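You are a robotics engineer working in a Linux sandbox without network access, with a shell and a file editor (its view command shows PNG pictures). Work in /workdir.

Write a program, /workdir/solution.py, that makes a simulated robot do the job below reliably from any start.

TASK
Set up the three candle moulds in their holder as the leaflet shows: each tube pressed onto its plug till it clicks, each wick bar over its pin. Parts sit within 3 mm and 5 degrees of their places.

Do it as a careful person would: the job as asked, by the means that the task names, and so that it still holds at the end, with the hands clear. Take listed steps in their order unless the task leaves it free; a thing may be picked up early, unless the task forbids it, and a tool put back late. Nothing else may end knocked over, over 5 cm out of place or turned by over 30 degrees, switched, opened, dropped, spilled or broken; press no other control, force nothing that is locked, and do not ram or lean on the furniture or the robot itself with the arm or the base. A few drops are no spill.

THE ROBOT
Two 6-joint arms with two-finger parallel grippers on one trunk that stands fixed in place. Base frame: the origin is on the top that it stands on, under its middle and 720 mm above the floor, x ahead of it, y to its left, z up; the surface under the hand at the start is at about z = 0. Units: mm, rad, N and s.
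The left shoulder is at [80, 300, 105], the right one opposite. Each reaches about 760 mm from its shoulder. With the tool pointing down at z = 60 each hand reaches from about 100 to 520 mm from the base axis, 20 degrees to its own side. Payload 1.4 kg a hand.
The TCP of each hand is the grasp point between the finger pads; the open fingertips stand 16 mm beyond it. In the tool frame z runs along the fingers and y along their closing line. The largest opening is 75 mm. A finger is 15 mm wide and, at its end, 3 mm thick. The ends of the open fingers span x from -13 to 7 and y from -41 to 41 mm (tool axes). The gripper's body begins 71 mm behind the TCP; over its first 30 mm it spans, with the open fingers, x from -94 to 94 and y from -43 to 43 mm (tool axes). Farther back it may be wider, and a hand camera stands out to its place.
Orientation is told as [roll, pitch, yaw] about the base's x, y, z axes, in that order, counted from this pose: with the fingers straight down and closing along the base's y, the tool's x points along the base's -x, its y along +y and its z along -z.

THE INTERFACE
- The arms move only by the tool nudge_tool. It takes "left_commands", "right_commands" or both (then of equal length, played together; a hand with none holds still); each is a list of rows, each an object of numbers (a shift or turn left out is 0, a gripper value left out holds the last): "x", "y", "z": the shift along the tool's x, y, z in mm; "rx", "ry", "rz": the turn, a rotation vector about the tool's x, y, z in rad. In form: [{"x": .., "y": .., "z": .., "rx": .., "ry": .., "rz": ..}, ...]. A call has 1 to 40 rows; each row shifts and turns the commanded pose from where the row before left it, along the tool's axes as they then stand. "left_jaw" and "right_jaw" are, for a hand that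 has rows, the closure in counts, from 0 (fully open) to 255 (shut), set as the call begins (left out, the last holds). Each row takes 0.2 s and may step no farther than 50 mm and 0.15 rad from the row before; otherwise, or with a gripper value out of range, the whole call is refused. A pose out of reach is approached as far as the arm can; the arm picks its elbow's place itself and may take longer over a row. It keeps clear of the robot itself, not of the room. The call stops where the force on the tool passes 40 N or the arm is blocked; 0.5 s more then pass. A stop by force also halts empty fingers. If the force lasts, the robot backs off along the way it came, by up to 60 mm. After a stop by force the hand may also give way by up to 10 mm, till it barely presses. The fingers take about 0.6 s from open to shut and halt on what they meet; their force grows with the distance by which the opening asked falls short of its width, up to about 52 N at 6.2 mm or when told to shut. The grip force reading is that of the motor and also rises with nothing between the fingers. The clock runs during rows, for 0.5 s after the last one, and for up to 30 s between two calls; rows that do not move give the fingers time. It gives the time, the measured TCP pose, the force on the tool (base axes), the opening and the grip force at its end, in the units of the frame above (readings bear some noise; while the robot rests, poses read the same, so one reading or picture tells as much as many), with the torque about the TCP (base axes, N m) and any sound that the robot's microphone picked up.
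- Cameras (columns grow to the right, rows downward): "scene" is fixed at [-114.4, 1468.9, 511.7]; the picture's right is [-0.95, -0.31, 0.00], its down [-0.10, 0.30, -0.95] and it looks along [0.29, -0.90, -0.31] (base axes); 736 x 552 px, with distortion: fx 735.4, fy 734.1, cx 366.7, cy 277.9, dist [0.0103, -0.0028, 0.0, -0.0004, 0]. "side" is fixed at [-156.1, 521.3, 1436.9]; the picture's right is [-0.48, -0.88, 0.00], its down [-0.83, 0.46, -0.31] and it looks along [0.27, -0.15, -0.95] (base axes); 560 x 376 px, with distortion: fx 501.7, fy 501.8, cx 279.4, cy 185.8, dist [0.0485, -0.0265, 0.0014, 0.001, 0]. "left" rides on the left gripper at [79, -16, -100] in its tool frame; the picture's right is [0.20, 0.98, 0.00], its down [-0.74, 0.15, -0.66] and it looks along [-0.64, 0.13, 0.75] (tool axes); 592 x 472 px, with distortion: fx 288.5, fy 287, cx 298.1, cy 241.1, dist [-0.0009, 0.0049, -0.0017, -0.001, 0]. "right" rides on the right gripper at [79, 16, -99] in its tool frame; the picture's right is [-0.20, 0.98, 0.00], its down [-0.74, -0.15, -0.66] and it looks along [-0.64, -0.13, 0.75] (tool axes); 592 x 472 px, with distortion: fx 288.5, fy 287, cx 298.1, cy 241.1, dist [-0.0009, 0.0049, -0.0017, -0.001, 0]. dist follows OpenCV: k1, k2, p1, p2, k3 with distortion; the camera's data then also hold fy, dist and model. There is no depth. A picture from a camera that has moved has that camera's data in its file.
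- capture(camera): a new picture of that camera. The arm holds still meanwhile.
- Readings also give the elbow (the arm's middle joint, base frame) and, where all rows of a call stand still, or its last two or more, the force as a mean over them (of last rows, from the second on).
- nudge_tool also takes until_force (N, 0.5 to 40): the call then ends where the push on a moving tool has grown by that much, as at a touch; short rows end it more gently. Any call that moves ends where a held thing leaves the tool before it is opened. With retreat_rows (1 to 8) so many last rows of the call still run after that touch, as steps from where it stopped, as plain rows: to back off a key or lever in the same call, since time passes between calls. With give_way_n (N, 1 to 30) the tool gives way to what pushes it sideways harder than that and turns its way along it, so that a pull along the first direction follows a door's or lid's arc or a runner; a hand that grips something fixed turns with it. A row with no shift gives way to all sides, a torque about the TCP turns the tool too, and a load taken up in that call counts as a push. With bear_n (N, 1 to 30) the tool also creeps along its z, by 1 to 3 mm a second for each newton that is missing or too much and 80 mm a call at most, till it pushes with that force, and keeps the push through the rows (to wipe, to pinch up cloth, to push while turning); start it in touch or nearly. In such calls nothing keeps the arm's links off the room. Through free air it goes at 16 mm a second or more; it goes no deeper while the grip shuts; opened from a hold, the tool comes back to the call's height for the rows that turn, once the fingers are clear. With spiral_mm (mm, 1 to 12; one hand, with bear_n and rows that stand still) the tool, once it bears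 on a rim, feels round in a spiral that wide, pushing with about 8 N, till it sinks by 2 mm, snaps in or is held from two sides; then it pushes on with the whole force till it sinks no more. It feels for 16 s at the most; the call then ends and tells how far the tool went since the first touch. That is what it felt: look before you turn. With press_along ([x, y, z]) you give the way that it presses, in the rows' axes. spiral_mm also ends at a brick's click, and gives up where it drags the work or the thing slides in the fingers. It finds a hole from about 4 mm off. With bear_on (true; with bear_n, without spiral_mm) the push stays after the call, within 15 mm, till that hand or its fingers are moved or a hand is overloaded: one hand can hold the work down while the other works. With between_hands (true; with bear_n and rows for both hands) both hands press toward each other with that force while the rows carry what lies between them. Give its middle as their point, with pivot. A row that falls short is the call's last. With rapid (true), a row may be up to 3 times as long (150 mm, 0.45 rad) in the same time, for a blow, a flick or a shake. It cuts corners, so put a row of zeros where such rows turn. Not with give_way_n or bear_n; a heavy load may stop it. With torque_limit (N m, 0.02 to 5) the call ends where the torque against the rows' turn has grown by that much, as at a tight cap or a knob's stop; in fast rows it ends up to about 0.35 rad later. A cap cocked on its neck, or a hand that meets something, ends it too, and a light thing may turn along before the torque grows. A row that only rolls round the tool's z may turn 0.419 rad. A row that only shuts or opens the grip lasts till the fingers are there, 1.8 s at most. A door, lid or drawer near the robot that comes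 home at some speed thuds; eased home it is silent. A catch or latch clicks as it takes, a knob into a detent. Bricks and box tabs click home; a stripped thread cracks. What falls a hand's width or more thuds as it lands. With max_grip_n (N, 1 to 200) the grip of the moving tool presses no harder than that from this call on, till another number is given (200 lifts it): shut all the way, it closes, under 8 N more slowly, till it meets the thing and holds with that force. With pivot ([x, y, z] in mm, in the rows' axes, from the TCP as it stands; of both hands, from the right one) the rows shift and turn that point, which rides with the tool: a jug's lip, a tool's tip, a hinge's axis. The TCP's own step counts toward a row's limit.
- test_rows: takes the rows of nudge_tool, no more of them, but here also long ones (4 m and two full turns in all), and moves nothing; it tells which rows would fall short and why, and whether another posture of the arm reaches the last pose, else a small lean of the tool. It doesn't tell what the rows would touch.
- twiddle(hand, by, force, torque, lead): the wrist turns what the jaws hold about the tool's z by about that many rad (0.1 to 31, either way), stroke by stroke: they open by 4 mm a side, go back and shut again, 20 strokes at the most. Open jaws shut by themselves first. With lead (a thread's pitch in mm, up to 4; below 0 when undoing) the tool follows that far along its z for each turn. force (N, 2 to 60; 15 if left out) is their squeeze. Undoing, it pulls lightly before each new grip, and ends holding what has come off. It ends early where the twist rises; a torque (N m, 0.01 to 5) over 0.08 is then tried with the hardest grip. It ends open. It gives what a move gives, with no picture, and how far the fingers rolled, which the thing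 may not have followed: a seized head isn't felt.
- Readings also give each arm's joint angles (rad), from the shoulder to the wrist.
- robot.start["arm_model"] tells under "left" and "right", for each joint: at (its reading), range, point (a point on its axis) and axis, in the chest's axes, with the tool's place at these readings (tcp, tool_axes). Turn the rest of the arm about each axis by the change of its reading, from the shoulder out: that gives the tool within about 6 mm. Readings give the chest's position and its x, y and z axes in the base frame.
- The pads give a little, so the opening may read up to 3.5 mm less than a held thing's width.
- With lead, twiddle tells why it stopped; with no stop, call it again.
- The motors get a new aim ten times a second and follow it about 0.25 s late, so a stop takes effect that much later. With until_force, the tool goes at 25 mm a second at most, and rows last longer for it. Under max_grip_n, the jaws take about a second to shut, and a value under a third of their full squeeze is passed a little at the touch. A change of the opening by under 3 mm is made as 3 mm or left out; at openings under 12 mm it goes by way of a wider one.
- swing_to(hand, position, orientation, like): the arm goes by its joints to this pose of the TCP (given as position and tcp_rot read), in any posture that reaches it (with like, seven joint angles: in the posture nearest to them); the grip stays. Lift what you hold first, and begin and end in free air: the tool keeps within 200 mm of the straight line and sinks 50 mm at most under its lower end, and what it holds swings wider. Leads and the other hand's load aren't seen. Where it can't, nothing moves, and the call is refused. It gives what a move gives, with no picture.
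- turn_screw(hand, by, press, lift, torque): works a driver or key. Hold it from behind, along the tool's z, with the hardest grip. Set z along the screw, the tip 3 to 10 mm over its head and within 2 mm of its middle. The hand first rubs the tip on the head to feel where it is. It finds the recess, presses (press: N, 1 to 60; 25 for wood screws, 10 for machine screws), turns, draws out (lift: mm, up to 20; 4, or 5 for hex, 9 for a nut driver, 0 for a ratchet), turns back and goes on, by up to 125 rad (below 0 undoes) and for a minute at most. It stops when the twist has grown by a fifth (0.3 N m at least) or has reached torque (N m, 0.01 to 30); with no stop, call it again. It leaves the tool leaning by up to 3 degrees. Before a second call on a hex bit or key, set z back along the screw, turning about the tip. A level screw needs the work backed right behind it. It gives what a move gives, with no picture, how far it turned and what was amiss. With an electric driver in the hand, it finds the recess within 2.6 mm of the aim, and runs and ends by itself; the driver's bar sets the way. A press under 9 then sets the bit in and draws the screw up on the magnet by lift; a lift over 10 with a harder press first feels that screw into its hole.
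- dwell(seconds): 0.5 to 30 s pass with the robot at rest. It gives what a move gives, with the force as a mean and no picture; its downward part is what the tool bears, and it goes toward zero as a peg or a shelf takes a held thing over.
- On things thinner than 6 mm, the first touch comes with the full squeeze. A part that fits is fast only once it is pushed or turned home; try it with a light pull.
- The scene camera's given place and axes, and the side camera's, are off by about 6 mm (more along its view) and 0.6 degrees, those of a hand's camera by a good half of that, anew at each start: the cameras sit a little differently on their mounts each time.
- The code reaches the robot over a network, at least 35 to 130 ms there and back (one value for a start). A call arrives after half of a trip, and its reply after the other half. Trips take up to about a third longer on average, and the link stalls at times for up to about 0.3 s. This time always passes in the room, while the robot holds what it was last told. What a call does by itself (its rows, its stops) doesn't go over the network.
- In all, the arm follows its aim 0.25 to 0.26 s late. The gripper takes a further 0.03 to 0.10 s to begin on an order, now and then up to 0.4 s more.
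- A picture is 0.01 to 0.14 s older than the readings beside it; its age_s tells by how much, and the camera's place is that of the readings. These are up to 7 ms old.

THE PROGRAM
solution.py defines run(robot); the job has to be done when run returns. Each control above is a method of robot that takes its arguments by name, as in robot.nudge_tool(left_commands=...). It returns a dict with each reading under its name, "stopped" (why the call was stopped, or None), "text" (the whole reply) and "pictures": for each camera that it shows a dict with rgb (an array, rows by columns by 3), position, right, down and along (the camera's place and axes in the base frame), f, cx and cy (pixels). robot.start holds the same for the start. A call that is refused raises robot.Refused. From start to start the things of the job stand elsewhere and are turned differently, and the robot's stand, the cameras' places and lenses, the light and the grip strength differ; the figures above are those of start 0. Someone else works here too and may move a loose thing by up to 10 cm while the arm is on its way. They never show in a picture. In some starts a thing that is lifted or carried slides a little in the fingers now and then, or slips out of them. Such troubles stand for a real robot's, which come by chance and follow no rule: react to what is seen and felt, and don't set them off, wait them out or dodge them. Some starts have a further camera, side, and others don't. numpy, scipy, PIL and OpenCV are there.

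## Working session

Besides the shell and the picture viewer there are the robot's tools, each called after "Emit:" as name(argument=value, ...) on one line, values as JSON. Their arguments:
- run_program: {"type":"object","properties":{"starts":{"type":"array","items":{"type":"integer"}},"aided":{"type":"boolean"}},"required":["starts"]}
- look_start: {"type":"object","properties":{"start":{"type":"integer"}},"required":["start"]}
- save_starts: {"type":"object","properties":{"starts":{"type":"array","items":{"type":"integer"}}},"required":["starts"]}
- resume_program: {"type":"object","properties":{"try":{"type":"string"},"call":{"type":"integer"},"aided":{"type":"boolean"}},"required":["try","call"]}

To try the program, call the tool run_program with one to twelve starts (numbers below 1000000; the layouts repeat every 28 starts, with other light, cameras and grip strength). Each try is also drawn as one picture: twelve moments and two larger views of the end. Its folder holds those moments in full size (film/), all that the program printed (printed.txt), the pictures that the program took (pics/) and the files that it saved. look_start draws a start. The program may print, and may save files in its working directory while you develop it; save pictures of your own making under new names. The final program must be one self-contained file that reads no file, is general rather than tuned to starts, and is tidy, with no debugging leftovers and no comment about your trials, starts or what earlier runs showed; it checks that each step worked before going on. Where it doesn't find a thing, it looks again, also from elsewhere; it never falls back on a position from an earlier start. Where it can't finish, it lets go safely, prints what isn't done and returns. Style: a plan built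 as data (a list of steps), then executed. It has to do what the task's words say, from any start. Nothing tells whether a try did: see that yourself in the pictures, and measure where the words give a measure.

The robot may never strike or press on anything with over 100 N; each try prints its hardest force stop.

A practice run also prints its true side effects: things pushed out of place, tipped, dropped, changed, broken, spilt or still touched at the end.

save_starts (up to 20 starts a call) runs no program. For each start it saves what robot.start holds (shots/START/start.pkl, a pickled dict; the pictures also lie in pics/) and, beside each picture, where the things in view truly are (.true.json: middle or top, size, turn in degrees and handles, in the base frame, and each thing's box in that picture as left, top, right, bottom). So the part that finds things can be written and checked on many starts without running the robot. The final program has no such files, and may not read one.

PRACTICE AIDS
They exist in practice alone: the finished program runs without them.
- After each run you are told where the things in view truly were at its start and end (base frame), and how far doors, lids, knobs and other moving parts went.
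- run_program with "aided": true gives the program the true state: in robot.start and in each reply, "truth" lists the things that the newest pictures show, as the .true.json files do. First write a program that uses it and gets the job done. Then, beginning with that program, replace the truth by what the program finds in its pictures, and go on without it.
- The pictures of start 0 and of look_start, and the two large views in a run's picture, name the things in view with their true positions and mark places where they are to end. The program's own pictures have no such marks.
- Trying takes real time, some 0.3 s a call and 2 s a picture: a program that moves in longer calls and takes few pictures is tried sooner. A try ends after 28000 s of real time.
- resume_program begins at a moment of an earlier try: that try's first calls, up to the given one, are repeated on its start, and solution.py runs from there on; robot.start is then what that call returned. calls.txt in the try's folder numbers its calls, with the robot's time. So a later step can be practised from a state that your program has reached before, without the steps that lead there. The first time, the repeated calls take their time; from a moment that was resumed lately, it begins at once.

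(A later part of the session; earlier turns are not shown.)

```bash
cd /workdir; cat src/h_survey.py src/i_planner.py
```

```text
# ---------------------------------------------------------------- finding things

Find = namedtuple('Find', 'score part pose')
ON_TABLE = np.array([7, 7, 1.5, .008, .008, .1])
ON_BASE = np.array([6, 6, 3, .06, .06, .35])


class Survey:
    """Takes pictures from wherever they are needed, and finds the things in them."""

    def __init__(self, scene):
        self.scene, self.calibration, self.shots, self.clue = scene, Calibration(scene), [], None

    def shots_of(self, *arms):
        return [shot for shot in self.shots if shot.arm in arms]

    def look_from(self, arm, joints):
        self.scene.travel(arm, joints)
        if arm.opening < WIDEST - 3:
            arm.set_jaws(WIDEST)
        self.shots.append(self.scene.shoot(arm))
        return self.shots[-1]

    def look_from_best(self, arm, joints, worth):
        """Looks from the worthiest of these postures that the arm can get to."""
        for index in np.argsort(-worth)[:6]:
            with contextlib.suppress(NoWay):
                return self.look_from(arm, joints[index])
        raise NoWay(f'the {arm.name} hand finds no place to look from')

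    def rise(self, arm):
        """Straight up, clear of any pin between the fingers, and then back over the arm's own foot."""
        start, heading = arm.tool, turn(Z, -arm.side * arm.read[0])
        high = shift(z=225 - start[Z, 3]) @ start
        high[:3, :3] = (heading @ turn(Y, -22 * DEG) @ inverse(heading) @ start)[:3, :3]
        arm.go_straight(high, 25.)
        arm.go_straight(arm.frames(arm.home)[5], 30.)

    def choose_home(self, arm):
        """A perch that is swung as far outward as the room allows."""
        swings = np.arange(-60, 31, 10) * DEG
        arm.home_swing, arm.is_home = swings[np.argmax(self.scene.clearance(arm, arm.perch(swings), arm.opening) > 30)], False

    def find_furniture(self):
        """Places the holder, the leaflet, the table and, beyond its long edges, walls to keep away from."""
        scene = self.scene
        for shot in self.shots_of(*scene.arms):
            shot.place()
        if not self.calibration.sightings:
            score, pose = best_place(self.shots, HOLDER_PROBES, np.arange(0, 180, 5) * DEG)
            scene.holder.pose = pose if score > 1 else None
        score, pose = best_place(self.shots, LEAFLET_PROBES, np.arange(0, 360, 5) * DEG)
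        scene.leaflet.pose = pose if score > .6 else None
        if scene.holder.pose is not None:
            table = (colour_map(self.shots, TABLE, 0.)[0] > .6).astype(np.uint8)
            patches = cv2.connectedComponents(cv2.morphologyEx(table, cv2.MORPH_OPEN, np.ones((9, 9))))[1]
            cells = MAP[patches == 1 + np.argmax(np.bincount(patches.ravel())[1:])]
            low, high = np.percentile((cells - scene.holder.pose[:2, 3]) @ scene.holder.pose[:2, :2], [.3, 99.7], axis=0)
            scene.table = box((*low, -50), (*high, 0)).at(scene.holder.pose)
            scene.walls = [box((-2e3, y, -1e3), (2e3, y + 500, 2e3)).at(scene.holder.pose) for y in (low[Y] - 530, high[Y] + 30)]

    def study_holder(self, arm):
        """Calibrates an arm on the holder, seen from postures that differ as much as they can."""
        scene, calibration = self.scene, self.calibration
        for shot in self.shots_of(arm):
            calibration.sight_holder(shot)
        for _ in range(14):
            if calibration.count(arm) >= 6:
                calibration.review(arm)
            if calibration.count(arm) >= 6:
                return
            joints = self.lookouts(arm)
            seen = scene.view(arm, joints, apply(scene.holder.pose, scene.holder.edges(None)[::8, 0])).mean(1)
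            used = np.array([shot.read for shot in self.shots_of(arm)])
            novelty = length((joints[:, None] - used) * [1, 1, 1, 1, 1.2, .5]).min(1)
            calibration.sight_holder(self.look_from_best(arm, joints, seen ** 4 * novelty))
        raise Trouble(f'the {arm.name} hand does not see the holder well enough')

    def lookouts(self, arm):
        scene = self.scene
        joints = scene.postures(arm, 2500)
        joints = joints[(joints[:, 1] < 30 * DEG) & (arm.frames(joints)[5][:, Z, 3] > 190)]
        return joints[np.minimum(scene.clearance(arm, joints, WIDEST), scene.headroom(arm, joints)) > 25]

    def look_further(self):
        """Looks at those parts of the table within reach that the shots show least, above all near the clue."""
        scene, shots = self.scene, self.shots_of(*self.scene.arms)
        cells = np.dstack([MAP, 0 * MAP[..., 0]])[::8, ::8].reshape(-1, 3)
        reach = np.min([length(cells - ARM_BASE * (1, side, 0)) for side in SIDES.values()], 0)
        gaps = np.min([solid.distance(cells) for solid in scene.solids() + MAST + FEET], 0)
        wanted = (scene.table.distance(cells) < 1) & (reach < 780) & (cells[:, X] > -200) & (gaps > 15)
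        seen = colour_map(shots, TABLE, 0., [scene.unhidden(shot) for shot in shots])[1][::8, ::8].ravel()
        interest = 1 if self.clue is None else .05 + np.exp(-(length((cells - self.clue)[:, :2]) / 160) ** 2)
        need = (np.exp(-seen / .2) * interest)[wanted]
        offers = []
        for arm in scene.arms:
            joints = self.lookouts(arm)
            offers.append((arm, joints, scene.view(arm, joints, cells[wanted]) @ need * (.7 if arm.is_home else 1)))
        return self.look_from_best(*max(offers, key=lambda offer: offer[2].max()))

    def peaks(self, share):
        """Places on the table where a map is highest."""
        peaks = (share > .3) & (share == cv2.dilate(share, np.ones((9, 9))))
        places = MAP[peaks][np.argsort(-share[peaks])]
        return places[self.scene.table.distance(np.c_[places, 0 * places[:, 0]]) < 1][:14]

    def seeds(self, shots, frees):
        """Places where the shots agree on what may be a missing part, each with the parts that it could be."""
        scene = self.scene
        for parts, height, blur in ((scene.plugs, 12, 1.2), (scene.tubes, 28, 2.5), (scene.bars, 13, 1.2)):
            if any(part.pose is None for part in parts):
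                share = cv2.GaussianBlur(colour_map(shots, parts[0].colour, height, frees)[0], (0, 0), blur)
                yield from ((place, parts) for place in self.peaks(share))
        for tube in scene.tubes:
            if tube.pose is None:
                pattern = np.subtract(*rim_pattern(tube, MAP_STEP))
                share = cv2.filter2D(colour_map(shots, GLINT, 2 * tube.half, frees)[0], -1, 1.5 * pattern)
                yield from ((place, scene.tubes) for place in self.peaks(share)[:3])

    def identify(self, part, place, shots, frees, skip=()):
        """The best pose of a part near a place, for each of the ways in which it may rest."""
        point, others = np.r_[place, 15], self.scene.solids([part, *skip])
        around = point + np.r_[[(0, 0, 0)], ring(25, 0, 8)[:, 0]]
        worth = np.array([sample(free, shot.project(around)[None]).mean() ** 2 * np.sqrt(max(unit(shot.pose[:3, 3] - point)[Z], 0))
                          / max(shot.pixel_size(point), .9) for shot, free in zip(shots, frees)])
        best = [k for k in np.argsort(-worth)[:3] if worth[k] > .15 * worth.max()]
        for rest in part.rests:
            for first in best[:2]:
                overlap, pose = shots[first].locate(part, shift(*place) @ rest, frees[first])
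                if overlap > .33:
                    fit = shots[first].best_fit(part, pose, ON_TABLE, others)
                    pose = part.rested(fit.pose)
                    overlaps = [shots[k].overlap(part, [pose], frees[k], 7)[0] for k in best]
                    yield Find((np.average(overlaps, weights=worth[best]) + fit.support) / 2, part, pose)
                    if fit.support > .75 or overlap > .7:
                        break

    def find_parts(self, shots):
        """Gives each missing part the pose that suits it best, as long as no better claim lies there."""
        scene = self.scene
        frees = [scene.unhidden(shot) for shot in shots]
        finds = [find for place, parts in self.seeds(shots, frees) for part in parts if not part.is_seated
                 for find in self.identify(part, place, shots, frees) if part.pose is None or not part.shows_rim_only(find.pose)]
        self.finds = finds  #DBG
        claimed = []
        for score, part, pose in sorted(finds, key=lambda find: -find.score):
            if score > .6 and not any(part.colour == other.part.colour and apart(pose, other.pose) < 35 for other in claimed):
                claimed.append(Find(score, part, pose))
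                if part.pose is None:
                    part.pose = pose

    def find_on_base(self, part, shot):
        """A part that was lost near its seat may have come down in it, or askew on its base."""
        seat = self.scene.seat(part)
        if self.clue is not None and length(self.clue[:2] - seat[:2, 3]) < 80 and all(thing.is_seated for thing in part.base.things):
            fit = shot.best_fit(part, seat, ON_BASE, self.scene.solids())
            print('    on base', part.name, round(fit.support, 2), round(fit.merit, 1), mm_deg(inverse(seat) @ fit.pose))  #DBG
            if fit.support > .68 and fit.merit > 5:
                part.pose = fit.pose

    def lose(self, part, clue, *shots):
        """A part is gone, perhaps to near this point.  Only these shots and later ones can tell where it is."""
        part.pose, part.is_seated, self.clue, self.shots = None, False, clue, list(shots)

    def search(self):
        """Finds the missing parts in the hands' shots, and takes more shots until it has them all."""
        scene = self.scene
        for _ in range(14):
            shots = self.shots_of(*scene.arms)
            for part in scene.missing() if shots else ():
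                self.find_on_base(part, shots[-1])
            if scene.missing() and shots:
                self.find_parts(shots)
            if not scene.missing():
                return
            print('   missing', [part.name for part in scene.missing()])  #DBG
            self.look_further()
        self.shots = []
        raise Trouble(f'not found: {", ".join(part.name for part in scene.missing())}')

    def look_at(self, part, arm, joints):
        """Looks at a part from a posture close to this one, other than the one that the arm is in."""
        scene = self.scene
        noise = scene.random.normal(size=(1500, 6)) * scene.random.uniform(10, 110, (1500, 1)) / LEVERS
        noise = noise[(arm.slack(joints + noise) > 4 * DEG) & (arm.frames(joints + noise)[5][:, Z, 3] > 110)]
        noise = noise[scene.clearance(arm, joints + noise, WIDEST) > 22]
        joints, points = joints + noise, apply(part.pose, part.hull())
        if not len(joints):
            joints, noise = self.lookouts(arm), np.zeros(6)
        worth = scene.view(arm, joints, points[::3], 220.).mean(1) ** 3 * scene.in_sight(arm, joints, points.mean(0), [part])
        worth *= 2 + scene.view(arm, joints, points.mean(0) + ring(90, 0, 12)[:, 0]).mean(1) - length(noise * LEVERS) / 400
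        return self.look_from_best(arm, joints, worth * ramp(length((joints - arm.joints) * LEVERS), 0, 80))

    def inspect(self, part, arm, joints):
        """Makes sure of a part on the table.  If it is gone, or is not what it seemed, it is sought."""
        scene, last = self.scene, part.pose
        shot = self.look_at(part, arm, joints)
        kin = [other for other in scene.parts if other.colour == part.colour and not other.is_seated]
        finds = [find for other in kin for find in self.identify(other, last[:2, 3], [shot], [scene.unhidden(shot, [part])], [part])
                 if other is part or not other.shows_rim_only(find.pose)]
        best = max(finds, key=lambda find: find.score, default=Find(0, part, last))
        print('    inspect', part.name, [(f.part.name, round(float(f.score), 2)) for f in finds], best.pose[:2, 3] - last[:2, 3])  #DBG
        self.lose(part, (best.part.pose if best.score > .62 else last)[:3, 3], shot)
        if best.score > .62:
            best.part.pose = best.pose
        self.search()

    def raise_hands(self):
        scene = self.scene
        for arm in scene.arms:
            self.shots.append(scene.shoot(arm))
            self.rise(arm)
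        self.shots += [scene.shoot(name) for name in scene.robot.start['pictures'] if name not in SIDES]

    def look_round(self):
        """Looks about from over the arms' feet, where nothing can stand, until the furniture is found."""
        scene = self.scene
        for swings, wrist in (((70, 35, 0), 0), ((52, 18), -20), ((80, 45, 10), 15)):
            for arm in scene.arms:
                for swing in swings:
                    self.look_from(arm, arm.perch(swing * DEG) + wrist * DEG * np.eye(6)[3])
                scene.send_home(arm)
                self.calibration.fit_mount(arm, self.shots_of(arm))
            self.find_furniture()
            if scene.holder.pose is not None and scene.leaflet.pose is not None:
                break
        if scene.holder.pose is None:
            raise Trouble('the holder is not found')
        for arm in scene.arms:
            self.choose_home(arm)
            scene.send_home(arm)

    def survey_table(self):
        self.find_furniture()
        for _ in range(4):
            self.look_further()
        self.find_furniture()
        self.search()
# ---------------------------------------------------------------- choosing how to take a part, and where to put it

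Stop = namedtuple('Stop', 'pose lift is_seat')  # a place for a part, and how far it comes down onto it
Stance = namedtuple('Stance', 'pose askew opening')  # the part's pose, turned to suit a hold, and how the jaws meet it
Move = namedtuple('Move', 'arm hold width source target stop')
LIFT = 35.


def cheapest(offers, excuse):
    offers = [offer for offer in offers if offer[0] < np.inf]
    if not offers:
        raise NoWay(excuse)
    return min(offers, key=lambda offer: offer[0])[1]


class Planner:
    """Finds a hold that suits both ends of a move.  Where there is none, the part is put down on the way."""

    def __init__(self, scene):
        self.scene, self.shunned = scene, []

    @contextlib.contextmanager
    def heeding(self, arm, tool):
        """If the arm is blocked on its way to or from this pose, later plans keep away from it."""
        try:
            yield
        except Blocked:
            self.shunned.append((arm, np.nan_to_num(arm.joints_for(tool))))
            raise

    def seat(self, part):
        return Stop(shift(z=part.release) @ self.scene.seat(part), part.lift - part.release, True)

    def is_near_seat(self, part, pose):
        return length((pose - self.scene.seat(part))[:2, 3]) < 35

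    def source(self, part):
        """Where a part is, and how far it has to be lifted to come free."""
        above_seat = (part.pose - self.scene.seat(part))[Z, 3]
        return Stop(part.pose, max(part.lift - above_seat, 15) if self.is_near_seat(part, part.pose) else LIFT, False)

    def strain(self, arm, joints, point, force):
        """The cost of pushing down from these postures: the aim has to stay near, in reach and clear of the robot."""
        aims = joints + force * arm.give(joints, point)
        is_hampered = (arm.slack(aims) < 0) | (arm.body_room(aims, WIDEST) < -8)
        return 12 * is_hampered + np.maximum(0, apart(*arm.frames(np.array([joints, aims]))[5]) - 85) / 8

    def stances(self, arm, part, holds, stop, askew=Part.askew, daring=0.):
        """For each hold, the cost of having the part at this stop in it, and the best stance."""
        choices = [(stop.pose @ symmetry, error, cost) for symmetry in part.turns for error, cost in askew]
        poses, errors, extra = map(np.array, zip(*choices))
        tools = (poses @ errors)[:, None] @ holds.poses
        costs = extra[:, None] + (holds.seat_costs if stop.is_seat else 0) + 6 * np.abs(tools[..., Z, Y])
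        costs = costs + 10 * (stop.pose[X, 3] < 0 and arm.side * stop.pose[Y, 3] < 0)  # reaching round behind the mast
        costs = only((tools[..., Z, Z] < 0) & (np.abs(tools[..., Z, Y]) < .72), costs)
        costs[extra > 0] += only(holds.widths < 20, 0)
        chosen = np.isfinite(costs)
        tools, widths = tools[chosen], np.broadcast_to(holds.widths, costs.shape)[chosen]
        widths = widths + np.broadcast_to(12 * (extra[:, None] > 0), costs.shape)[chosen]
        ways = arm.joints_for(np.stack([tools, tools @ shift(z=-part.back_off), shift(z=stop.lift / 2) @ tools, shift(z=stop.lift) @ tools]))
        slack = arm.slack(ways).min(0) / DEG + daring / 2
        cost = only(slack > 3, np.maximum(0, 14 - slack) / 3 + sum(15 * np.exp(-(length((ways[0] - joints) * LEVERS) / 200) ** 2)
                                                                   for each, joints in self.shunned if each is arm))
        left, openings, penalty = np.isfinite(cost), np.zeros(len(cost)), np.full(len(cost), np.inf)
        if stop.is_seat and part.push and left.any():
            cost[left] += self.strain(arm, ways[0, left], stop.pose[:3, 3], part.push)
        for width, gap in itertools.product(set(widths), (24, 12, 6)):
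            opening = min(width + gap, part.widest_in_seat(width) if self.is_near_seat(part, stop.pose) else WIDEST)
            tried = left & (widths == width) & (opening > width + 4)
            if tried.any():
                room = self.scene.clearance(arm, ways[:, tried].reshape(-1, 6), opening, skip=[part]).reshape(4, -1).min(0)
                offer = np.full(len(cost), np.inf)
                offer[tried] = only(room + daring > 1, 24 / (np.clip(room, 0, 20) + 1) + 24 / (opening - width) - 4 * np.minimum(room, 0))
                openings, penalty = np.where(offer < penalty, opening, openings), np.minimum(offer, penalty)
                left[tried] = room < 6
        costs[chosen] += cost + penalty
        jaws = np.zeros(costs.shape)
        jaws[chosen] = openings
        best = costs.argmin(0), np.arange(len(holds.poses))
        return costs[best], [Stance(poses[k], errors[k], opening) for k, opening in zip(best[0], jaws[best])]

    def effort(self, part, stop=None):
        """The cost of the best hold on a part at a stop, or where it is."""
        stop = stop or self.source(part)
        return min((self.stances(arm, part, part.holds, stop)[0] + part.holds.costs).min() for arm in self.scene.arms)

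    def spots(self, part, count=7):
        """Free places on the table in easy reach, well apart from each other."""
        scene = self.scene
        cells = np.dstack([MAP, 0 * MAP[..., 0]])[::5, ::5].reshape(-1, 3)
        cells = cells[(scene.table.distance(cells) < 1) & (cells[:, X] > 60)]
        solids = scene.solids([part]) + MAST + FEET
        gaps = np.min([solid.distance(cells + (0, 0, z)) for solid in solids for z in (10, 100)], 0)
        gaps = np.minimum(gaps, np.min([wall.distance(cells) for wall in scene.walls], 0) - 70)
        reach = np.array([length(cells[:, :2] - ARM_BASE[:2] * (1, side)) for side in SIDES.values()])
        worth = np.minimum(gaps, 130) - .35 * np.abs(reach - 360).min(0) - .1 * np.abs(reach - 360).max(0)
        worth, spots = np.where(gaps > 40 + np.ptp(part.hull(), axis=0).max() / 2, worth, -np.inf), []
        while len(spots) < count and worth.max() > -np.inf:
            spots.append(cells[np.argmax(worth)])
            worth[length(cells - spots[-1]) < 90] = -np.inf
        return spots

    def table_stops(self, part, rests):
        """For each of these ways of resting, stops on the table."""
        spots = self.spots(part)
        return [[Stop(shift(*spot) @ turn(Z, heading * DEG) @ rest, LIFT, False) for spot in spots
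                 for heading in range(0, 180, 30 if part.shows_heading(rest) else 180)] for rest in rests]

    def next_move(self, part, goals):
        """The first move on the cheapest way that takes a part to one of these stops."""
        arms, holds, stops, best = self.scene.arms, part.holds, [self.source(part)], None
        for askew, daring in ((Part.askew, 0), (part.askew, 0), (part.askew, 4)):
            tables = [[self.stances(arm, part, holds, stops[0], askew, daring) for arm in arms]]
            easiest = min(cost.min() for cost, _ in tables[0])
            if easiest < 12 + 15 * (len(askew) > 1):
                break
        for stage, enough in zip([goals] + self.table_stops(part, part.rests), itertools.chain([22], itertools.repeat(50))):
            stops += stage
            tables += [[self.stances(arm, part, holds, stop) for arm in arms] for stop in stage]
            costs = np.array([[cost for cost, _ in table] for table in tables])
            moves = costs[:, None] + costs + holds.costs + 6
            least = moves.min((2, 3))
            total, previous, _ = dijkstra(np.where(np.isfinite(least), least, 0), indices=range(1, len(goals) + 1),
                                          return_predecessors=True, min_only=True)
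            if total[0] < np.inf:
                to = previous[0]
                k, hold = np.unravel_index(np.argmin(moves[0, to]), costs.shape[1:])
                best = Move(arms[k], holds.poses[hold], holds.widths[hold], tables[0][k][1][hold], tables[to][k][1][hold], stops[to])
                self.debug = round(total[0]), round(moves[0, to].min())  #DBG
            if total[0] < easiest + enough or easiest == np.inf:
                break
        if best is None:
            raise NoWay(f'there is no way to take the {part.name} to its place')
        return best

    def move_to_press(self, tube):
        """A move that leaves a tube on its plug, in a hold that is as nearly from above as can be."""
        holds, stop, offers = tube.holds, Stop(tube.pose, 0., True), []
        for arm in self.scene.arms:
            costs, stances = self.stances(arm, tube, holds, stop, daring=2)
            offers += [(cost, Move(arm, hold, width, stance, stance, stop)) for cost, hold, width, stance
                       in zip(costs + holds.costs + 2 * holds.seat_costs, holds.poses, holds.widths, stances)]
        return cheapest(offers, f'the {tube.name} cannot be gripped on its plug')

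    def open_stops(self, part):
        """Stops on the table from which a part will be easy to take when its turn comes."""
        stops = self.table_stops(part, part.rests)[0]
        with self.scene.foreseeing(part):
            return [stop for stop in stops if self.effort(part, stop) < 7]

    def move_as_held(self, arm, stops):
        """The cheapest move that takes the held part, just as it sits in the fingers, to one of these stops."""
        part = arm.held
        holds = Holds(inverse(part.grip)[None], np.array([arm.held_width]), 0, 0)
        offers = []
        for stop in stops:
            (cost,), (stance,) = self.stances(arm, part, holds, stop, daring=4)
            change = length((arm.joints_for(shift(z=stop.lift) @ stance.pose @ holds.poses[0]) - arm.joints) * LEVERS)
            offers.append((cost + change / 100, Move(arm, holds.poses[0], arm.held_width, None, stance, stop)))
        return cheapest(offers, f'the {part.name} cannot be put down as it is held')
```

```bash
cd /workdir; cat src/j_handling.py src/k_job.py
```

```text
# ---------------------------------------------------------------- taking and placing parts

NEARLY_KNOWN = np.array([4, 4, 2, .006, .006, .05])
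IN_HAND = np.array([3, .4, 3, .008, .05, .008])
SLID = np.array([6, .5, 6, .02, .2, .02])
IN_SEAT = np.array([2, 2, 3, .04, .04, .1])
FEELERS = [(0, 0)] * 3 + [(radius * np.cos(2.4 * k), radius * np.sin(2.4 * k)) for k in range(13) for radius in [.5 * (k + 2) ** .5]]
ROCKING = np.array([turn(Z, angle) @ turn(X, min(1, angle / 1.5, (10 - angle) / 3) * 2.5 * DEG) @ turn(Z, -angle)
                    for angle in np.linspace(0, 10, 61)])  # a tilt that goes round, under which a disc centres itself in a hole


def mm_deg(pose):  #DBG
    return untwist(pose) * [1, 1, 1, 57.3, 57.3, 57.3]  #DBG


class Handling:
    """Fine moves go by the latest picture, so that what is left of an arm's errors cancels out."""

    def __init__(self, survey):
        self.survey, self.scene, self.planner = survey, survey.scene, Planner(survey.scene)
        self.last_stand = {}  # for each part, the arm that last let go of it, and its posture afterwards

    def see(self, shot, thing, pose, spread=NEARLY_KNOWN, about=None):
        """Where a shot shows a thing, or a stack, that should be close to this pose."""
        held = shot.arm.held
        others = self.scene.solids(getattr(thing, 'things', [thing])) + (held.solids_at(shot.tool @ held.grip) if held else [])
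        frame = shift(*(pose if about is None else about)[:3, 3])
        fit = shot.best_fit(thing, pose, spread, others, frame)
        print('    see', thing.name, round(fit.support, 2), round(fit.merit, 1), mm_deg(inverse(frame) @ fit.pose @ inverse(pose) @ frame))  #DBG
        if not fit.is_good:
            raise Trouble(f'the {thing.name} is not seen where it should be')
        return fit.pose

    def see_held(self, shot):
        """Finds how the part sits between the fingers.  That it has slid down or swung is believed only on good grounds."""
        part, others = shot.arm.held, self.scene.solids()
        pose = shot.tool @ part.grip
        fit = shot.best_fit(part, pose, IN_HAND, others, shot.tool)
        print('    held', part.name, round(fit.support, 2), round(fit.merit, 1), mm_deg(inverse(shot.tool) @ fit.pose @ inverse(part.grip)))  #DBG
        if fit.support < .85:
            down = shot.tool[:3, [X, Z]] @ -shot.tool[Z, [X, Z]]
            fits = [shot.fit(part, shift(*drop * down) @ pose, IN_HAND, others, shot.tool, (5, 3, 2)) for drop in range(5, 41, 5)]
            slid = max(fits + [shot.best_fit(part, pose, SLID, others, shot.tool)], key=lambda each: each.merit)
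            fit = slid if slid.merit > fit.merit + 1.8 * fit.is_good else fit
            if fit is slid: print('    held slid', round(fit.support, 2), round(fit.merit, 1), mm_deg(inverse(shot.tool) @ fit.pose @ inverse(part.grip)))  #DBG
        if not fit.is_good:
            raise Trouble(f'the {part.name} is not seen in the hand')
        part.grip = inverse(shot.tool) @ fit.pose

    def grasp(self, part, move):
        """Closes the fingers on a part.  If it is not where it was, they draw back and it counts as lost."""
        scene, arm, pose, hold = self.scene, move.arm, move.source.pose, move.source.askew @ move.hold
        spread = IN_SEAT if self.planner.is_near_seat(part, pose) else NEARLY_KNOWN
        ready = pose @ hold @ shift(z=-part.back_off)
        scene.travel(arm, arm.joints_for(ready))
        arm.heard = ''
        arm.set_jaws(move.source.opening)
        try:
            for gap in (18, 0):
                pose = self.see(scene.shoot(arm), part, pose, spread)
                if stray(part, move.source.pose, pose) > 20:
                    raise Trouble(f'the {part.name} has moved')
                arm.go_straight(pose @ hold @ shift(z=-gap))
                arm.settle(pose @ hold @ shift(z=-gap), 1.5)
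            arm.set_jaws(0)
            print('    opening', arm.opening, 'grip', arm.robot.log[-1][2][arm.name + '_gripper_force'])  #DBG
            if not max(move.width - 5, 1) < arm.opening < move.width + 2:
                raise Trouble(f'the fingers have missed the {part.name}')
        except Trouble:
            arm.set_jaws(move.source.opening)
            arm.go_straight(ready)
            self.survey.lose(part, pose[:3, 3], scene.shoot(arm))
            raise
        arm.held, arm.held_width, part.grip = part, arm.opening, inverse(move.hold)
        part.grip[[X, Z], 3] = (inverse(arm.tool) @ pose @ move.source.askew)[[X, Z], 3]

    def carry(self, arm, stop):
        """Takes the held part to over a stop.  If it slides in the fingers, the move is made to suit."""
        part, move = arm.held, None
        for _ in range(4):
            self.see_held(self.scene.shoot(arm))
            if move and stray(part, part.grip, inverse(move.hold)) < 5:
                return move
            move = self.planner.move_as_held(arm, [stop])
            self.scene.travel(arm, arm.joints_for(shift(z=move.stop.lift) @ move.target.pose @ move.hold))
        raise Trouble(f'the {part.name} keeps sliding in the fingers')

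    def let_go(self, move, pose):
        arm, part = move.arm, move.arm.held
        part.pose = pose
        arm.release(move.target.opening)
        arm.go_straight(arm.tool @ shift(z=-part.back_off))
        self.last_stand[part] = arm, arm.joints

    def put_down(self, move):
        arm, part = move.arm, move.arm.held
        goal = move.target.pose @ inverse(part.grip)
        arm.go_straight(shift(z=7) @ goal)
        arm.settle(shift(z=7) @ goal, 1.5)
        arm.go_straight(shift(z=-1.5) @ goal, 4., learn=False)
        self.let_go(move, part.rested(arm.tool @ part.grip))

    def pick_up(self, part, goals):
        """Makes sure of a part and lifts it, in a hold that suits the way to one of these stops.  Gives the move."""
        planner = self.planner
        move = planner.next_move(part, goals)
        if not planner.is_near_seat(part, part.pose):
            with planner.heeding(move.arm, move.source.pose @ move.hold):
                self.survey.inspect(part, move.arm, move.arm.joints_for(move.source.pose @ move.hold @ shift(z=-55)))
            move = planner.next_move(part, goals)
        print(len(self.scene.robot.log), 'move', part.name, move.arm.name, 'w', move.width, 'hold', move.hold[:3, 3], round(np.arcsin(-move.hold[2, 0]) / DEG), 'from', part.pose[:3, 3], 'to', move.stop.pose[:3, 3], move.stop.is_seat, self.planner.debug)  #DBG
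        lift = planner.source(part).lift
        with planner.heeding(move.arm, move.source.pose @ move.hold):
            self.grasp(part, move)
            move.arm.go_straight(shift(z=lift) @ move.arm.tool, 14.)
        return move

    def bring(self, part, goals):
        """Takes a part, by way of the table if need be, until it hangs over one of these stops."""
        for _ in range(5):
            move = self.pick_up(part, goals)
            with self.planner.heeding(move.arm, move.target.pose @ move.hold):
                move = self.carry(move.arm, move.stop)
                if any(move.stop is goal for goal in goals):
                    return move
                self.put_down(move)
        raise Trouble(f'the {part.name} does not get to its place')

    def set_aside(self, part):
        with contextlib.suppress(NoWay):
            self.put_down(self.bring(part, self.planner.open_stops(part)))

    def keep_within_reach(self, part):
        """Moves a part into the open if it would be hard to take once the parts before it stand in the holder."""
        self.survey.search()
        with self.scene.foreseeing(part):
            later = self.planner.effort(part)
        if later > 14 and self.planner.effort(part) < later - 4:
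            self.set_aside(part)

    def uncover(self, part):
        """Moves the loose parts away that keep the fingers from this one."""
        scene, effort = self.scene, self.planner.effort(part)
        near = [other for other in scene.parts if other is not part and not other.is_seated and apart(other.pose, part.pose) < 170]
        near.sort(key=lambda other: apart(other.pose, part.pose))
        for count in range(1, len(near) + 1) if effort > 25 else ():
            with scene.supposing(dict.fromkeys(near[:count])):
                helps = self.planner.effort(part) < effort - 10
            if helps:
                for other in near[:count]:
                    self.set_aside(other)
                return

    def insert(self, move):
        """Lines the held part up and lowers it lightly, again and again until it enters.  Gives its pose in the seat."""
        arm, part = move.arm, move.arm.held
        seat, seen = shift(z=-part.release) @ move.target.pose, self.scene.holder.pose
        for offset in FEELERS:
            arm.go_straight(shift(*offset, part.entry + 6) @ seat @ inverse(part.grip), 15.)
            shot = self.scene.shoot(arm)
            self.see_held(shot)
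            seen = self.see(shot, part.base, seen, about=seat @ part.tip)
            seat = shift(*(seen @ part.seat @ part.tip - seat @ part.tip)[:3, 3]) @ seat
            goal = shift(*offset) @ seat @ inverse(part.grip)
            arm.settle(shift(z=part.entry + 5) @ goal, .8, part.grip @ part.tip)
            print('    hover', (arm.tool @ part.grip @ part.tip - seat @ part.tip)[:3, 3])  #DBG
            arm.go_straight(shift(z=part.entry - 6) @ goal, 3., learn=False)
            print(len(self.scene.robot.log), '   tap', np.round(offset, 1), (arm.tool @ part.grip @ part.tip - seat @ part.tip)[:3, 3], 'entry', part.entry, arm.force)  #DBG
            if length((arm.tool @ part.grip @ part.tip - seat @ part.tip)[:2, 3]) > 12:
                raise Blocked(f'the {part.name} is pushed aside')
            if height(arm, seat) < part.entry - 2.5:
                return shift(*offset) @ seat
        raise Trouble(f'the {part.name} does not go in')

    def lower(self, arm, seat):
        """Lowers the held part into its seat.  If it catches on the way, it is eased up and set down a little aside."""
        part = arm.held
        goal, hold = shift(z=part.release - 1.5) @ seat, inverse(part.grip)
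        for offset in FEELERS[2:8]:
            arm.go_straight(shift(*offset) @ goal @ hold, 4., learn=False)
            print('    down', (arm.tool @ part.grip - seat)[:3, 3], arm.force)  #DBG
            if part.ledge:
                arm.go_through(goal @ ROCKING @ hold, 6., learn=False)
                print('    down rocked', (arm.tool @ part.grip - seat)[:3, 3], arm.force)  #DBG
            if height(arm, seat) < part.release + 1.9:
                return
            arm.go_straight(shift(z=height(arm, seat) - part.release + 4) @ goal @ hold, 4., learn=False)

    def press(self, move, seat):
        """Aims below the seat by as much as the joints give under a growing force along the tube, and lets go after the click.

        An arm that ends a call far behind its aim counts as blocked, so the firmest pushes are eased within their call.
        """
        arm, tube = move.arm, move.arm.held
        joints = arm.joints_for(shift(z=-height(arm, seat)) @ arm.tool)
        rest, give = arm.read_joints(joints), arm.give(joints, seat[:3, 3])
        lasting = 0
        with contextlib.suppress(Trouble):
            for force in np.arange(4, min(37, .38 / length(give)), 4):
                is_last, before, lasting = 'snap' in arm.heard, lasting, min(force, .2 / length(give))
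                forces = np.r_[np.arange(before + 1.5, force, 1.5), [force] * 2, np.arange(force, lasting, -2), lasting]
                arm.send(rest + np.outer(forces, give))
                print(len(self.scene.robot.log), '   press', round(force), mm_deg(inverse(shift(*seat[:3, 3])) @ arm.tool @ arm.held.grip @ inverse(seat) @ shift(*seat[:3, 3])), arm.force, arm.heard)  #DBG
                if is_last or length(arm.force) > 33:
                    break
        arm.send(np.linspace(arm.aim, rest, 8)[1:])
        tube.has_clicked |= 'snap' in arm.heard
        self.let_go(move, shift(z=0 if tube.has_clicked else 2.5) @ self.scene.seat(tube))

    def check(self, part, *shots):
        """Makes sure that a part sits well on its base; in doubt it is looked at from elsewhere too."""
        scene, offsets = self.scene, []
        part.pose = scene.seat(part)
        for shot in itertools.chain(shots, (self.survey.look_at(part, *self.last_stand[part]) for _ in range(3))):
            with contextlib.suppress(Trouble):
                seat = self.see(shot, part.base, scene.holder.pose, about=part.pose) @ part.seat
                if apart(seat, part.pose) > 12:
                    continue
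                offsets.append(untwist(inverse(seat) @ self.see(shot, part, seat, IN_SEAT)))
                print('  check', part.name, mm_deg(twist(offsets[-1])))  #DBG
                if part.sits_well(np.median(offsets, 0)):
                    part.is_seated = True
                    return
        part.upset()
        if offsets:
            part.pose, part.is_seated = part.pose @ twist(np.median(offsets, 0)), False
        else:
            self.survey.lose(part, part.pose[:3, 3], shot)
        raise Trouble(f'the {part.name} does not sit as it should')

    def install(self, part):
        """Puts a plug or a bar in its place."""
        self.survey.search()
        self.uncover(part)
        move = self.bring(part, [self.planner.seat(part)])
        with self.planner.heeding(move.arm, move.target.pose @ move.hold):
            self.lower(move.arm, self.insert(move))
        self.let_go(move, self.scene.seat(part))
        self.check(part, self.scene.shoot(move.arm))

    def install_tube(self, tube):
        """Sets a tube on its plug and presses it.  If it does not click, it is gripped from above and pressed again."""
        self.survey.search()
        for _ in range(3):
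            is_on_plug = stray(tube, tube.pose, self.scene.seat(tube)) < 12
            if is_on_plug:
                move = self.planner.move_to_press(tube)
            else:
                tube.has_clicked = False
                self.uncover(tube)
                move = self.bring(tube, [self.planner.seat(tube)])
            with self.planner.heeding(move.arm, move.target.pose @ move.hold):
                if is_on_plug:
                    self.grasp(tube, move)
                self.press(move, self.scene.seat(tube) if is_on_plug else self.insert(move))
            if tube.has_clicked:
                break
        self.check(tube, self.scene.shoot(move.arm))

    def confirm(self, bar):
        """Looks at a finished mould once more, and puts its bar right if it has been disturbed."""
        if bar.is_seated:
            self.check(bar)
        else:
            self.install(bar)

    def clear_hands(self):
        for arm in sorted(self.scene.arms, key=lambda arm: arm.is_home):
            self.scene.send_home(arm)

    def empty_hands(self):
        """After trouble: what is still held is put on the table, and what has fallen counts as lost."""
        for arm in self.scene.arms:
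            if arm.held:
                arm.note(self.scene.robot.dwell(seconds=2))
                if not arm.has_dropped:
                    self.unload(arm)
            if arm.held:
                part, arm.held = arm.held, None
                part.upset()
                self.survey.lose(part, (arm.tool @ part.grip)[:3, 3])
                arm.set_jaws(arm.held_width + 10)

    def unload(self, arm):
        """Puts the held part on a free spot of the table, or else down where it is."""
        scene, part = self.scene, arm.held
        with contextlib.suppress(Trouble):
            self.see_held(scene.shoot(arm))
        if self.planner.is_near_seat(part, arm.tool @ part.grip) and height(arm, scene.seat(part)) < part.lift:
            with contextlib.suppress(Blocked):
                arm.go_straight(shift(z=part.lift - height(arm, scene.seat(part))) @ arm.tool)
        pose = arm.tool @ part.grip
        as_it_hangs = part.resting(shift(*-pose[:3, 3]) @ pose)
        for rests in (part.rests, [as_it_hangs]) if (pose - as_it_hangs)[Z, 3] > 5 else ():
            with contextlib.suppress(NoWay):
                move = self.planner.move_as_held(arm, sum(self.planner.table_stops(part, rests), []))
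                with self.planner.heeding(arm, move.target.pose @ move.hold):
                    scene.travel(arm, arm.joints_for(shift(z=move.stop.lift) @ move.target.pose @ move.hold))
                    with contextlib.suppress(Trouble):
                        self.see_held(scene.shoot(arm))
                    if rests is not part.rests:
                        part.upset()
                    return self.put_down(move)
        self.leave(arm)

    def leave(self, arm):
        """Lowers the held part as far as there is room under it, and lets go."""
        part = arm.held
        poses = shift(z=-np.arange(0, 500, 2.)) @ arm.tool
        joints = arm.joints_for(poses)
        room = self.scene.clearance(arm, np.nan_to_num(joints), arm.opening, part.spheres(part.grip))
        lowest = max(0, np.argmax((room < min(room[0], -2) - 1) | (arm.slack(joints) < 0)) - 1)
        with contextlib.suppress(Blocked):
            arm.go_straight(poses[lowest], 6., learn=False)
        part.upset()
        self.survey.lose(part, (arm.tool @ part.grip)[:3, 3])
        arm.release(arm.held_width + 16)
        arm.go_straight(arm.tool @ shift(z=-part.back_off))


def height(arm, seat):
    """How far the held part is above a pose."""
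    return (arm.tool @ arm.held.grip - seat)[Z, 3]


def stray(part, a, b):
    """By how much two poses of a part differ, at its worst point."""
    points = part.hull() if not part.is_round else np.outer([part.hull()[:, Z].min(), part.hull()[:, Z].max()], np.eye(3)[Z])
    return length(apply(a, points) - apply(b, points)).max()


# ---------------------------------------------------------------- the job

Step = namedtuple('Step', 'aim action arguments tries')


def make_plan(survey, handling):
    """The leaflet's order: first the plugs, then the tubes, then the bars."""
    scene = survey.scene
    return [
        Step('raise the hands', survey.raise_hands, (), 2),
        Step('find the holder', survey.look_round, (), 2),
        *[Step(f'calibrate the {arm.name} arm', survey.study_holder, (arm,), 2) for arm in scene.arms],
        Step('find the parts', survey.survey_table, (), 3),
        *[Step(f'keep the {part.name} within reach', handling.keep_within_reach, (part,), 5) for part in scene.parts],
        *[Step(f'put the {plug.name} into its pocket', handling.install, (plug,), 8) for plug in scene.plugs],
        *[Step(f'press the {tube.name} onto its plug', handling.install_tube, (tube,), 8) for tube in scene.tubes],
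        *[Step(f'lay the {bar.name} over its pin', handling.install, (bar,), 8) for bar in scene.bars],
        *[Step(f'check the {bar.mould.name} mould', handling.confirm, (bar,), 6) for bar in scene.bars],
        Step('move the hands clear', handling.clear_hands, (), 3),
    ]


def succeeds(step, handling):
    """Tries a step, each time with empty hands, until it works or its tries are used up."""
    for _ in range(step.tries):
        try:
            handling.empty_hands()
            step.action(*step.arguments)
            return True
        except (Trouble, handling.scene.robot.Refused, np.linalg.LinAlgError) as trouble:
            print(len(handling.scene.robot.log), end=' ')  #DBG
            print(f'Trouble in the step "{step.aim}": {trouble}')
    return False


def run(robot):
    survey = Survey(Scene(robot))
    handling = Handling(survey)
    plan = make_plan(survey, handling)
    while plan and succeeds(plan[0], handling):
        plan.pop(0)
    if plan:
        succeeds(plan[-1], handling)
        print('Not done:', '; '.join(step.aim for step in plan[:-1] or plan))
    else:
        print('The three moulds are set up.')
```

```bash
cd /workdir; for s in 35; do grep -n "Trouble\|move \|check\|stopped" runs/026_start$s/dbg.txt | cut -c1-200; done; ls runs/026_start35; cat runs/026_start35/printed.txt | tail -30
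```

```text
2:58 move stout plug left w 3.0 hold [ 0.  0. 52.] 20 from [538.01 292.29   0.  ] to [202.92  90.26  14.  ] True (12, 12)
16:  check stout plug [ 0.09 -0.71 -0.26  0.05 -1.89  0.01]
18:88 move middle plug left w 3.0 hold [ 0.  0. 82.] 10 from [252.54 364.83   0.  ] to [266.44 154.01  14.  ] True (13, 13)
32:  check middle plug [-0.21 -0.81 -0.27 -0.64  0.74  0.  ]
34:110 move slim plug left w 3.0 hold [  0.   0. 112.] 20 from [504.08 221.38   0.  ] to [326.44 214.22  14.  ] True (14, 14)
48:  check slim plug [ 0.28  0.04 -0.04  1.55 -0.5  -0.  ]
50:135 move stout tube right w 56.0 hold [ 3.06  0.   17.57] -50 from [225.57   7.22  28.  ] to [ 260. -100.   35.] False (28, 17)
57:157 move stout tube left w 56.0 hold [-0.97  0.   18.88] 14 from [ 257.67 -104.22   35.  ] to [202.92  90.26  62.  ] True (12, 12)
75:  check stout tube [ 0.66 -0.09 -0.59  0.14 -0.27 -0.  ]
77:190 move middle tube right w 46.0 hold [-3.24  0.    2.35] 54 from [ 73.37 -96.29  23.  ] to [160. -80.  50.] False (26, 11)
84:212 move middle tube left w 46.0 hold [-1.5   0.   23.71] 22 from [159.67 -74.38  50.  ] to [266.44 154.01  77.  ] True (15, 15)
101:  check middle tube [-0.07 -1.05 -0.32  0.08  0.16 -0.  ]
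103:238 move slim tube left w 36.0 hold [-11.59   0.    48.11] 75 from [125.46 207.41  18.  ] to [460. 320.  65.] False (51, 31)
110:260 move slim tube left w 36.0 hold [-2.    0.   38.46] 30 from [463.31 321.28  65.  ] to [326.44 214.22  92.  ] True (20, 20)
128:  check slim tube [-0.24  0.15 -0.76  0.28  0.2  -0.  ]
130:291 move long bar left w 14.0 hold [-0.  0. 25.] 0 from [422.12 159.72   0.  ] to [202.92  90.26  93.  ] True (17, 17)
143:  check long bar [ 0.22 -0.1   0.32 -1.66  0.57  2.72]
145:315 move middle bar left w 64.0 hold [-0.   -2.59 21.66] 15 from [389.63  88.98   0.  ] to [266.44 154.01 123.  ] True (16, 16)
158:  check middle bar [-0.03  0.34  0.66 -1.11  0.   -0.04]
160:342 move short bar right w 54.0 hold [-0.   -5.   20.66] 30 from [66.83 95.52  0.  ] to [ 260. -100.    0.] False (37, 22)
167:361 move short bar left w 54.0 hold [-0.   -3.42 21.4 ] 20 from [ 254.65 -102.7     0.  ] to [326.44 214.22 153.  ] True (15, 15)
169:367 Trouble in the step "lay the short bar over its pin": the short bar is not seen where it should be
171:369 move short bar left w 54.0 hold [-0.   -3.42 21.4 ] 20 from [ 195.07 -138.04    0.  ] to [326.44 214.22 153.  ] True (15, 15)
184:  check short bar [-0.21 -1.36  0.21  0.51 -0.5   0.94]
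187:  check long bar [ 0.5   0.23  0.91 -0.5   0.49  2.3 ]
190:  check middle bar [ 0.2   0.1   0.33 -1.05  0.    0.02]
193:  check short bar [ 0.   -1.38  0.15 -0.18 -0.48  0.96]
calls.txt
dbg.txt
film
film.png
log.pkl
pics
printed.txt
solution.py
367 the short bar is not seen where it should be
The three moulds are set up.
cpu 134
```

```bash
cd /workdir; for s in 38 26; do echo == $s; grep -n "Trouble\|move \|check\|stopped" runs/026_start$s/dbg.txt | cut -c1-170; done
```

```text
== 38
2:52 move stout plug left w 3.0 hold [ 0.  0. 52.] 10 from [293.15 461.43   0.  ] to [332.19 106.34  14.  ] True (12, 12)
16:  check stout plug [-0.79  0.09 -0.28 -0.57 -0.95  0.  ]
18:79 move middle plug left w 3.0 hold [ 0.  0. 82.] 10 from [285.36 576.16   0.  ] to [332.25 196.34  14.  ] True (13, 13)
32:  check middle plug [ 0.53  0.64 -0.04  0.38 -0.94  0.  ]
34:107 move slim plug left w 3.0 hold [  0.   0. 112.] 20 from [241.63 341.92   0.  ] to [332.31 281.34  14.  ] True (14, 14)
48:  check slim plug [ 0.38 -0.13  1.08  1.35 -1.    0.  ]
50:133 move stout tube left w 56.0 hold [2.68 0.   7.97] -42 from [ 201.58 -188.36   28.  ] to [380. 460.  35.] False (24, 11)
57:157 move stout tube left w 56.0 hold [-1.5   0.   18.71] 22 from [381.4 460.2  35. ] to [332.19 106.34  62.  ] True (13, 13)
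76:  check stout tube [-0.01  0.3   0.49  0.67 -0.23 -0.  ]
78:191 move middle tube left w 46.0 hold [3.06 0.   2.57] -50 from [198.13 160.61  23.  ] to [380. 460.  50.] False (26, 11)
85:214 move middle tube left w 46.0 hold [-1.5   0.   23.71] 22 from [383.35 459.3   50.  ] to [332.25 196.34  77.  ] True (15, 15)
103:  check middle tube [ 0.81 -0.65  0.09  0.09 -0.07 -0.  ]
105:247 move slim tube left w 36.0 hold [-3.24  0.    7.35] 54 from [461.29  40.74  18.  ] to [380. 460.  65.] False (34, 13)
112:270 move slim tube left w 36.0 hold [-2.    0.   28.46] 30 from [383.42 461.15  65.  ] to [332.31 281.34  92.  ] True (22, 22)
130:  check slim tube [-0.07 -0.55 -0.1   0.28  0.01 -0.  ]
132:302 move long bar left w 14.0 hold [-2.59  0.   24.66] 15 from [150.52 418.23   0.  ] to [332.19 106.34  93.  ] True (16, 16)
145:  check long bar [-1.1  -0.05  0.2   0.28  0.61  0.79]
147:328 move middle bar left w 64.0 hold [-0.   -2.59 21.66] 15 from [466.64 245.85   0.  ] to [332.25 196.34 123.  ] True (16, 16)
160:  check middle bar [-0.65 -0.15  0.8  -1.01  0.14 -0.16]
162:352 move short bar left w 54.0 hold [-0.   -3.42 21.4 ] 20 from [291.24   1.79   0.  ] to [332.31 281.34 153.  ] True (15, 15)
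175:  check short bar [-0.29 -0.71  0.24 -0.02 -0.18 -0.42]
178:  check long bar [-0.19 -1.03  0.22  0.16  0.62 11.99]
181:  check long bar [ 0.57 -0.83  1.08 -0.68  0.23 12.55]
184:  check long bar [ 0.27 -0.4   0.77  2.04  0.55 11.92]
185:383 Trouble in the step "check the stout mould": the long bar does not sit as it should
186:383 move long bar left w 14.0 hold [-2.59  0.   24.66] 15 from [333.02 106.61  90.77] to [332.19 106.34  93.  ] True (23, 23)
199:  check long bar [-0.49  0.68  0.73 -0.3   0.38  0.36]
202:  check middle bar [-0.58 -0.03  0.86 -0.97 -0.1   0.23]
205:  check short bar [ 0.1  -0.88 -0.11 -0.87 -0.84  0.2 ]
== 26
2:60 move stout plug right w 3.0 hold [ 0.  0. 52.] 10 from [ 255.36 -158.24    0.  ] to [205.98 -28.74  14.  ] True (12, 12)
17:  check stout plug [-0.38  0.78  0.85  0.18  1.24 -0.  ]
19:85 move middle plug right w 3.0 hold [  0.   0. 102.] 70 from [686.71   7.72   0.  ] to [ 320. -160.    0.] False (25, 13)
26:107 move middle plug right w 3.0 hold [ 0.  0. 82.] 10 from [ 321.39 -158.64    0.  ] to [295.98 -28.52  14.  ] True (13, 13)
40:  check middle plug [ 0.69 -0.11  0.44  0.07  0.43  0.  ]
42:135 move slim plug left w 3.0 hold [  0.   0. 112.] 30 from [462.59 104.43   0.  ] to [380.98 -28.32  14.  ] True (15, 15)
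56:  check slim plug [-1.57 -1.12  1.59 -0.23  1.79 -0.  ]
58:160 move stout tube left w 56.0 hold [-3.24  0.   17.35] 54 from [136.18  46.34  28.  ] to [ 320. -160.   35.] False (31, 19)
65:184 move stout tube right w 56.0 hold [-0.97  0.   18.88] 14 from [ 319.21 -161.12   35.  ] to [205.98 -28.74  62.  ] True (12, 12)
83:  check stout tube [-0.69 -0.77 -0.13  0.16 -0.11  0.  ]
84:214 Trouble in the step "press the middle tube onto its plug": the right hand finds no place to look from
85:215 Trouble in the step "press the middle tube onto its plug": the left hand finds no place to look from
87:218 move middle tube right w 46.0 hold [ 2.68  0.   32.97] -42 from [-108.84   86.43   23.  ] to [ 280. -180.   50.] False (44, 28)
94:243 move middle tube right w 46.0 hold [-1.5   0.   23.71] 22 from [ 280.78 -180.28   50.  ] to [295.98 -28.52  77.  ] True (16, 16)
112:  check middle tube [-0.94 -0.58  0.2   0.03  0.09  0.  ]
114:274 move slim tube right w 36.0 hold [-3.53  0.    6.88] 62 from [ 90.97 120.72  18.  ] to [200. 140.  65.] False (38, 13)
121:301 move slim tube right w 36.0 hold [-2.46  0.   28.15] 38 from [201.1  144.31  65.  ] to [380.98 -28.32  92.  ] True (25, 25)
139:  check slim tube [ 0.33  0.21 -0.19 -0.2   0.44  0.  ]
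141:332 move long bar right w 14.0 hold [-1.74  0.   24.85] 10 from [ 150.44 -161.91    0.  ] to [205.98 -28.74  93.  ] True (16, 16)
154:  check long bar [-0.06 -0.19  0.08  0.15 -0.27  0.09]
156:358 move middle bar right w 64.0 hold [-0.   -3.42 21.4 ] 20 from [ 459.24 -117.21    0.  ] to [295.98 -28.52 123.  ] True (17, 17)
169:  check middle bar [-0.64 -0.24  0.87  0.56 -0.04 -0.03]
171:381 move short bar right w 54.0 hold [-0.   -5.74 20.19] 35 from [488.21  -6.05   0.  ] to [380.98 -28.32 153.  ] True (16, 16)
184:  check short bar [ 0.47  0.78  0.73  0.91 -0.04 -0.31]
187:  check long bar [-0.13 -0.35  0.13 -0.08 -0.02  0.13]
190:  check middle bar [-0.6  -0.28  0.84  0.73 -0.44 -0.4 ]
193:  check short bar [ 0.78  1.17  0.07  0.94 -0.21 -0.41]
```

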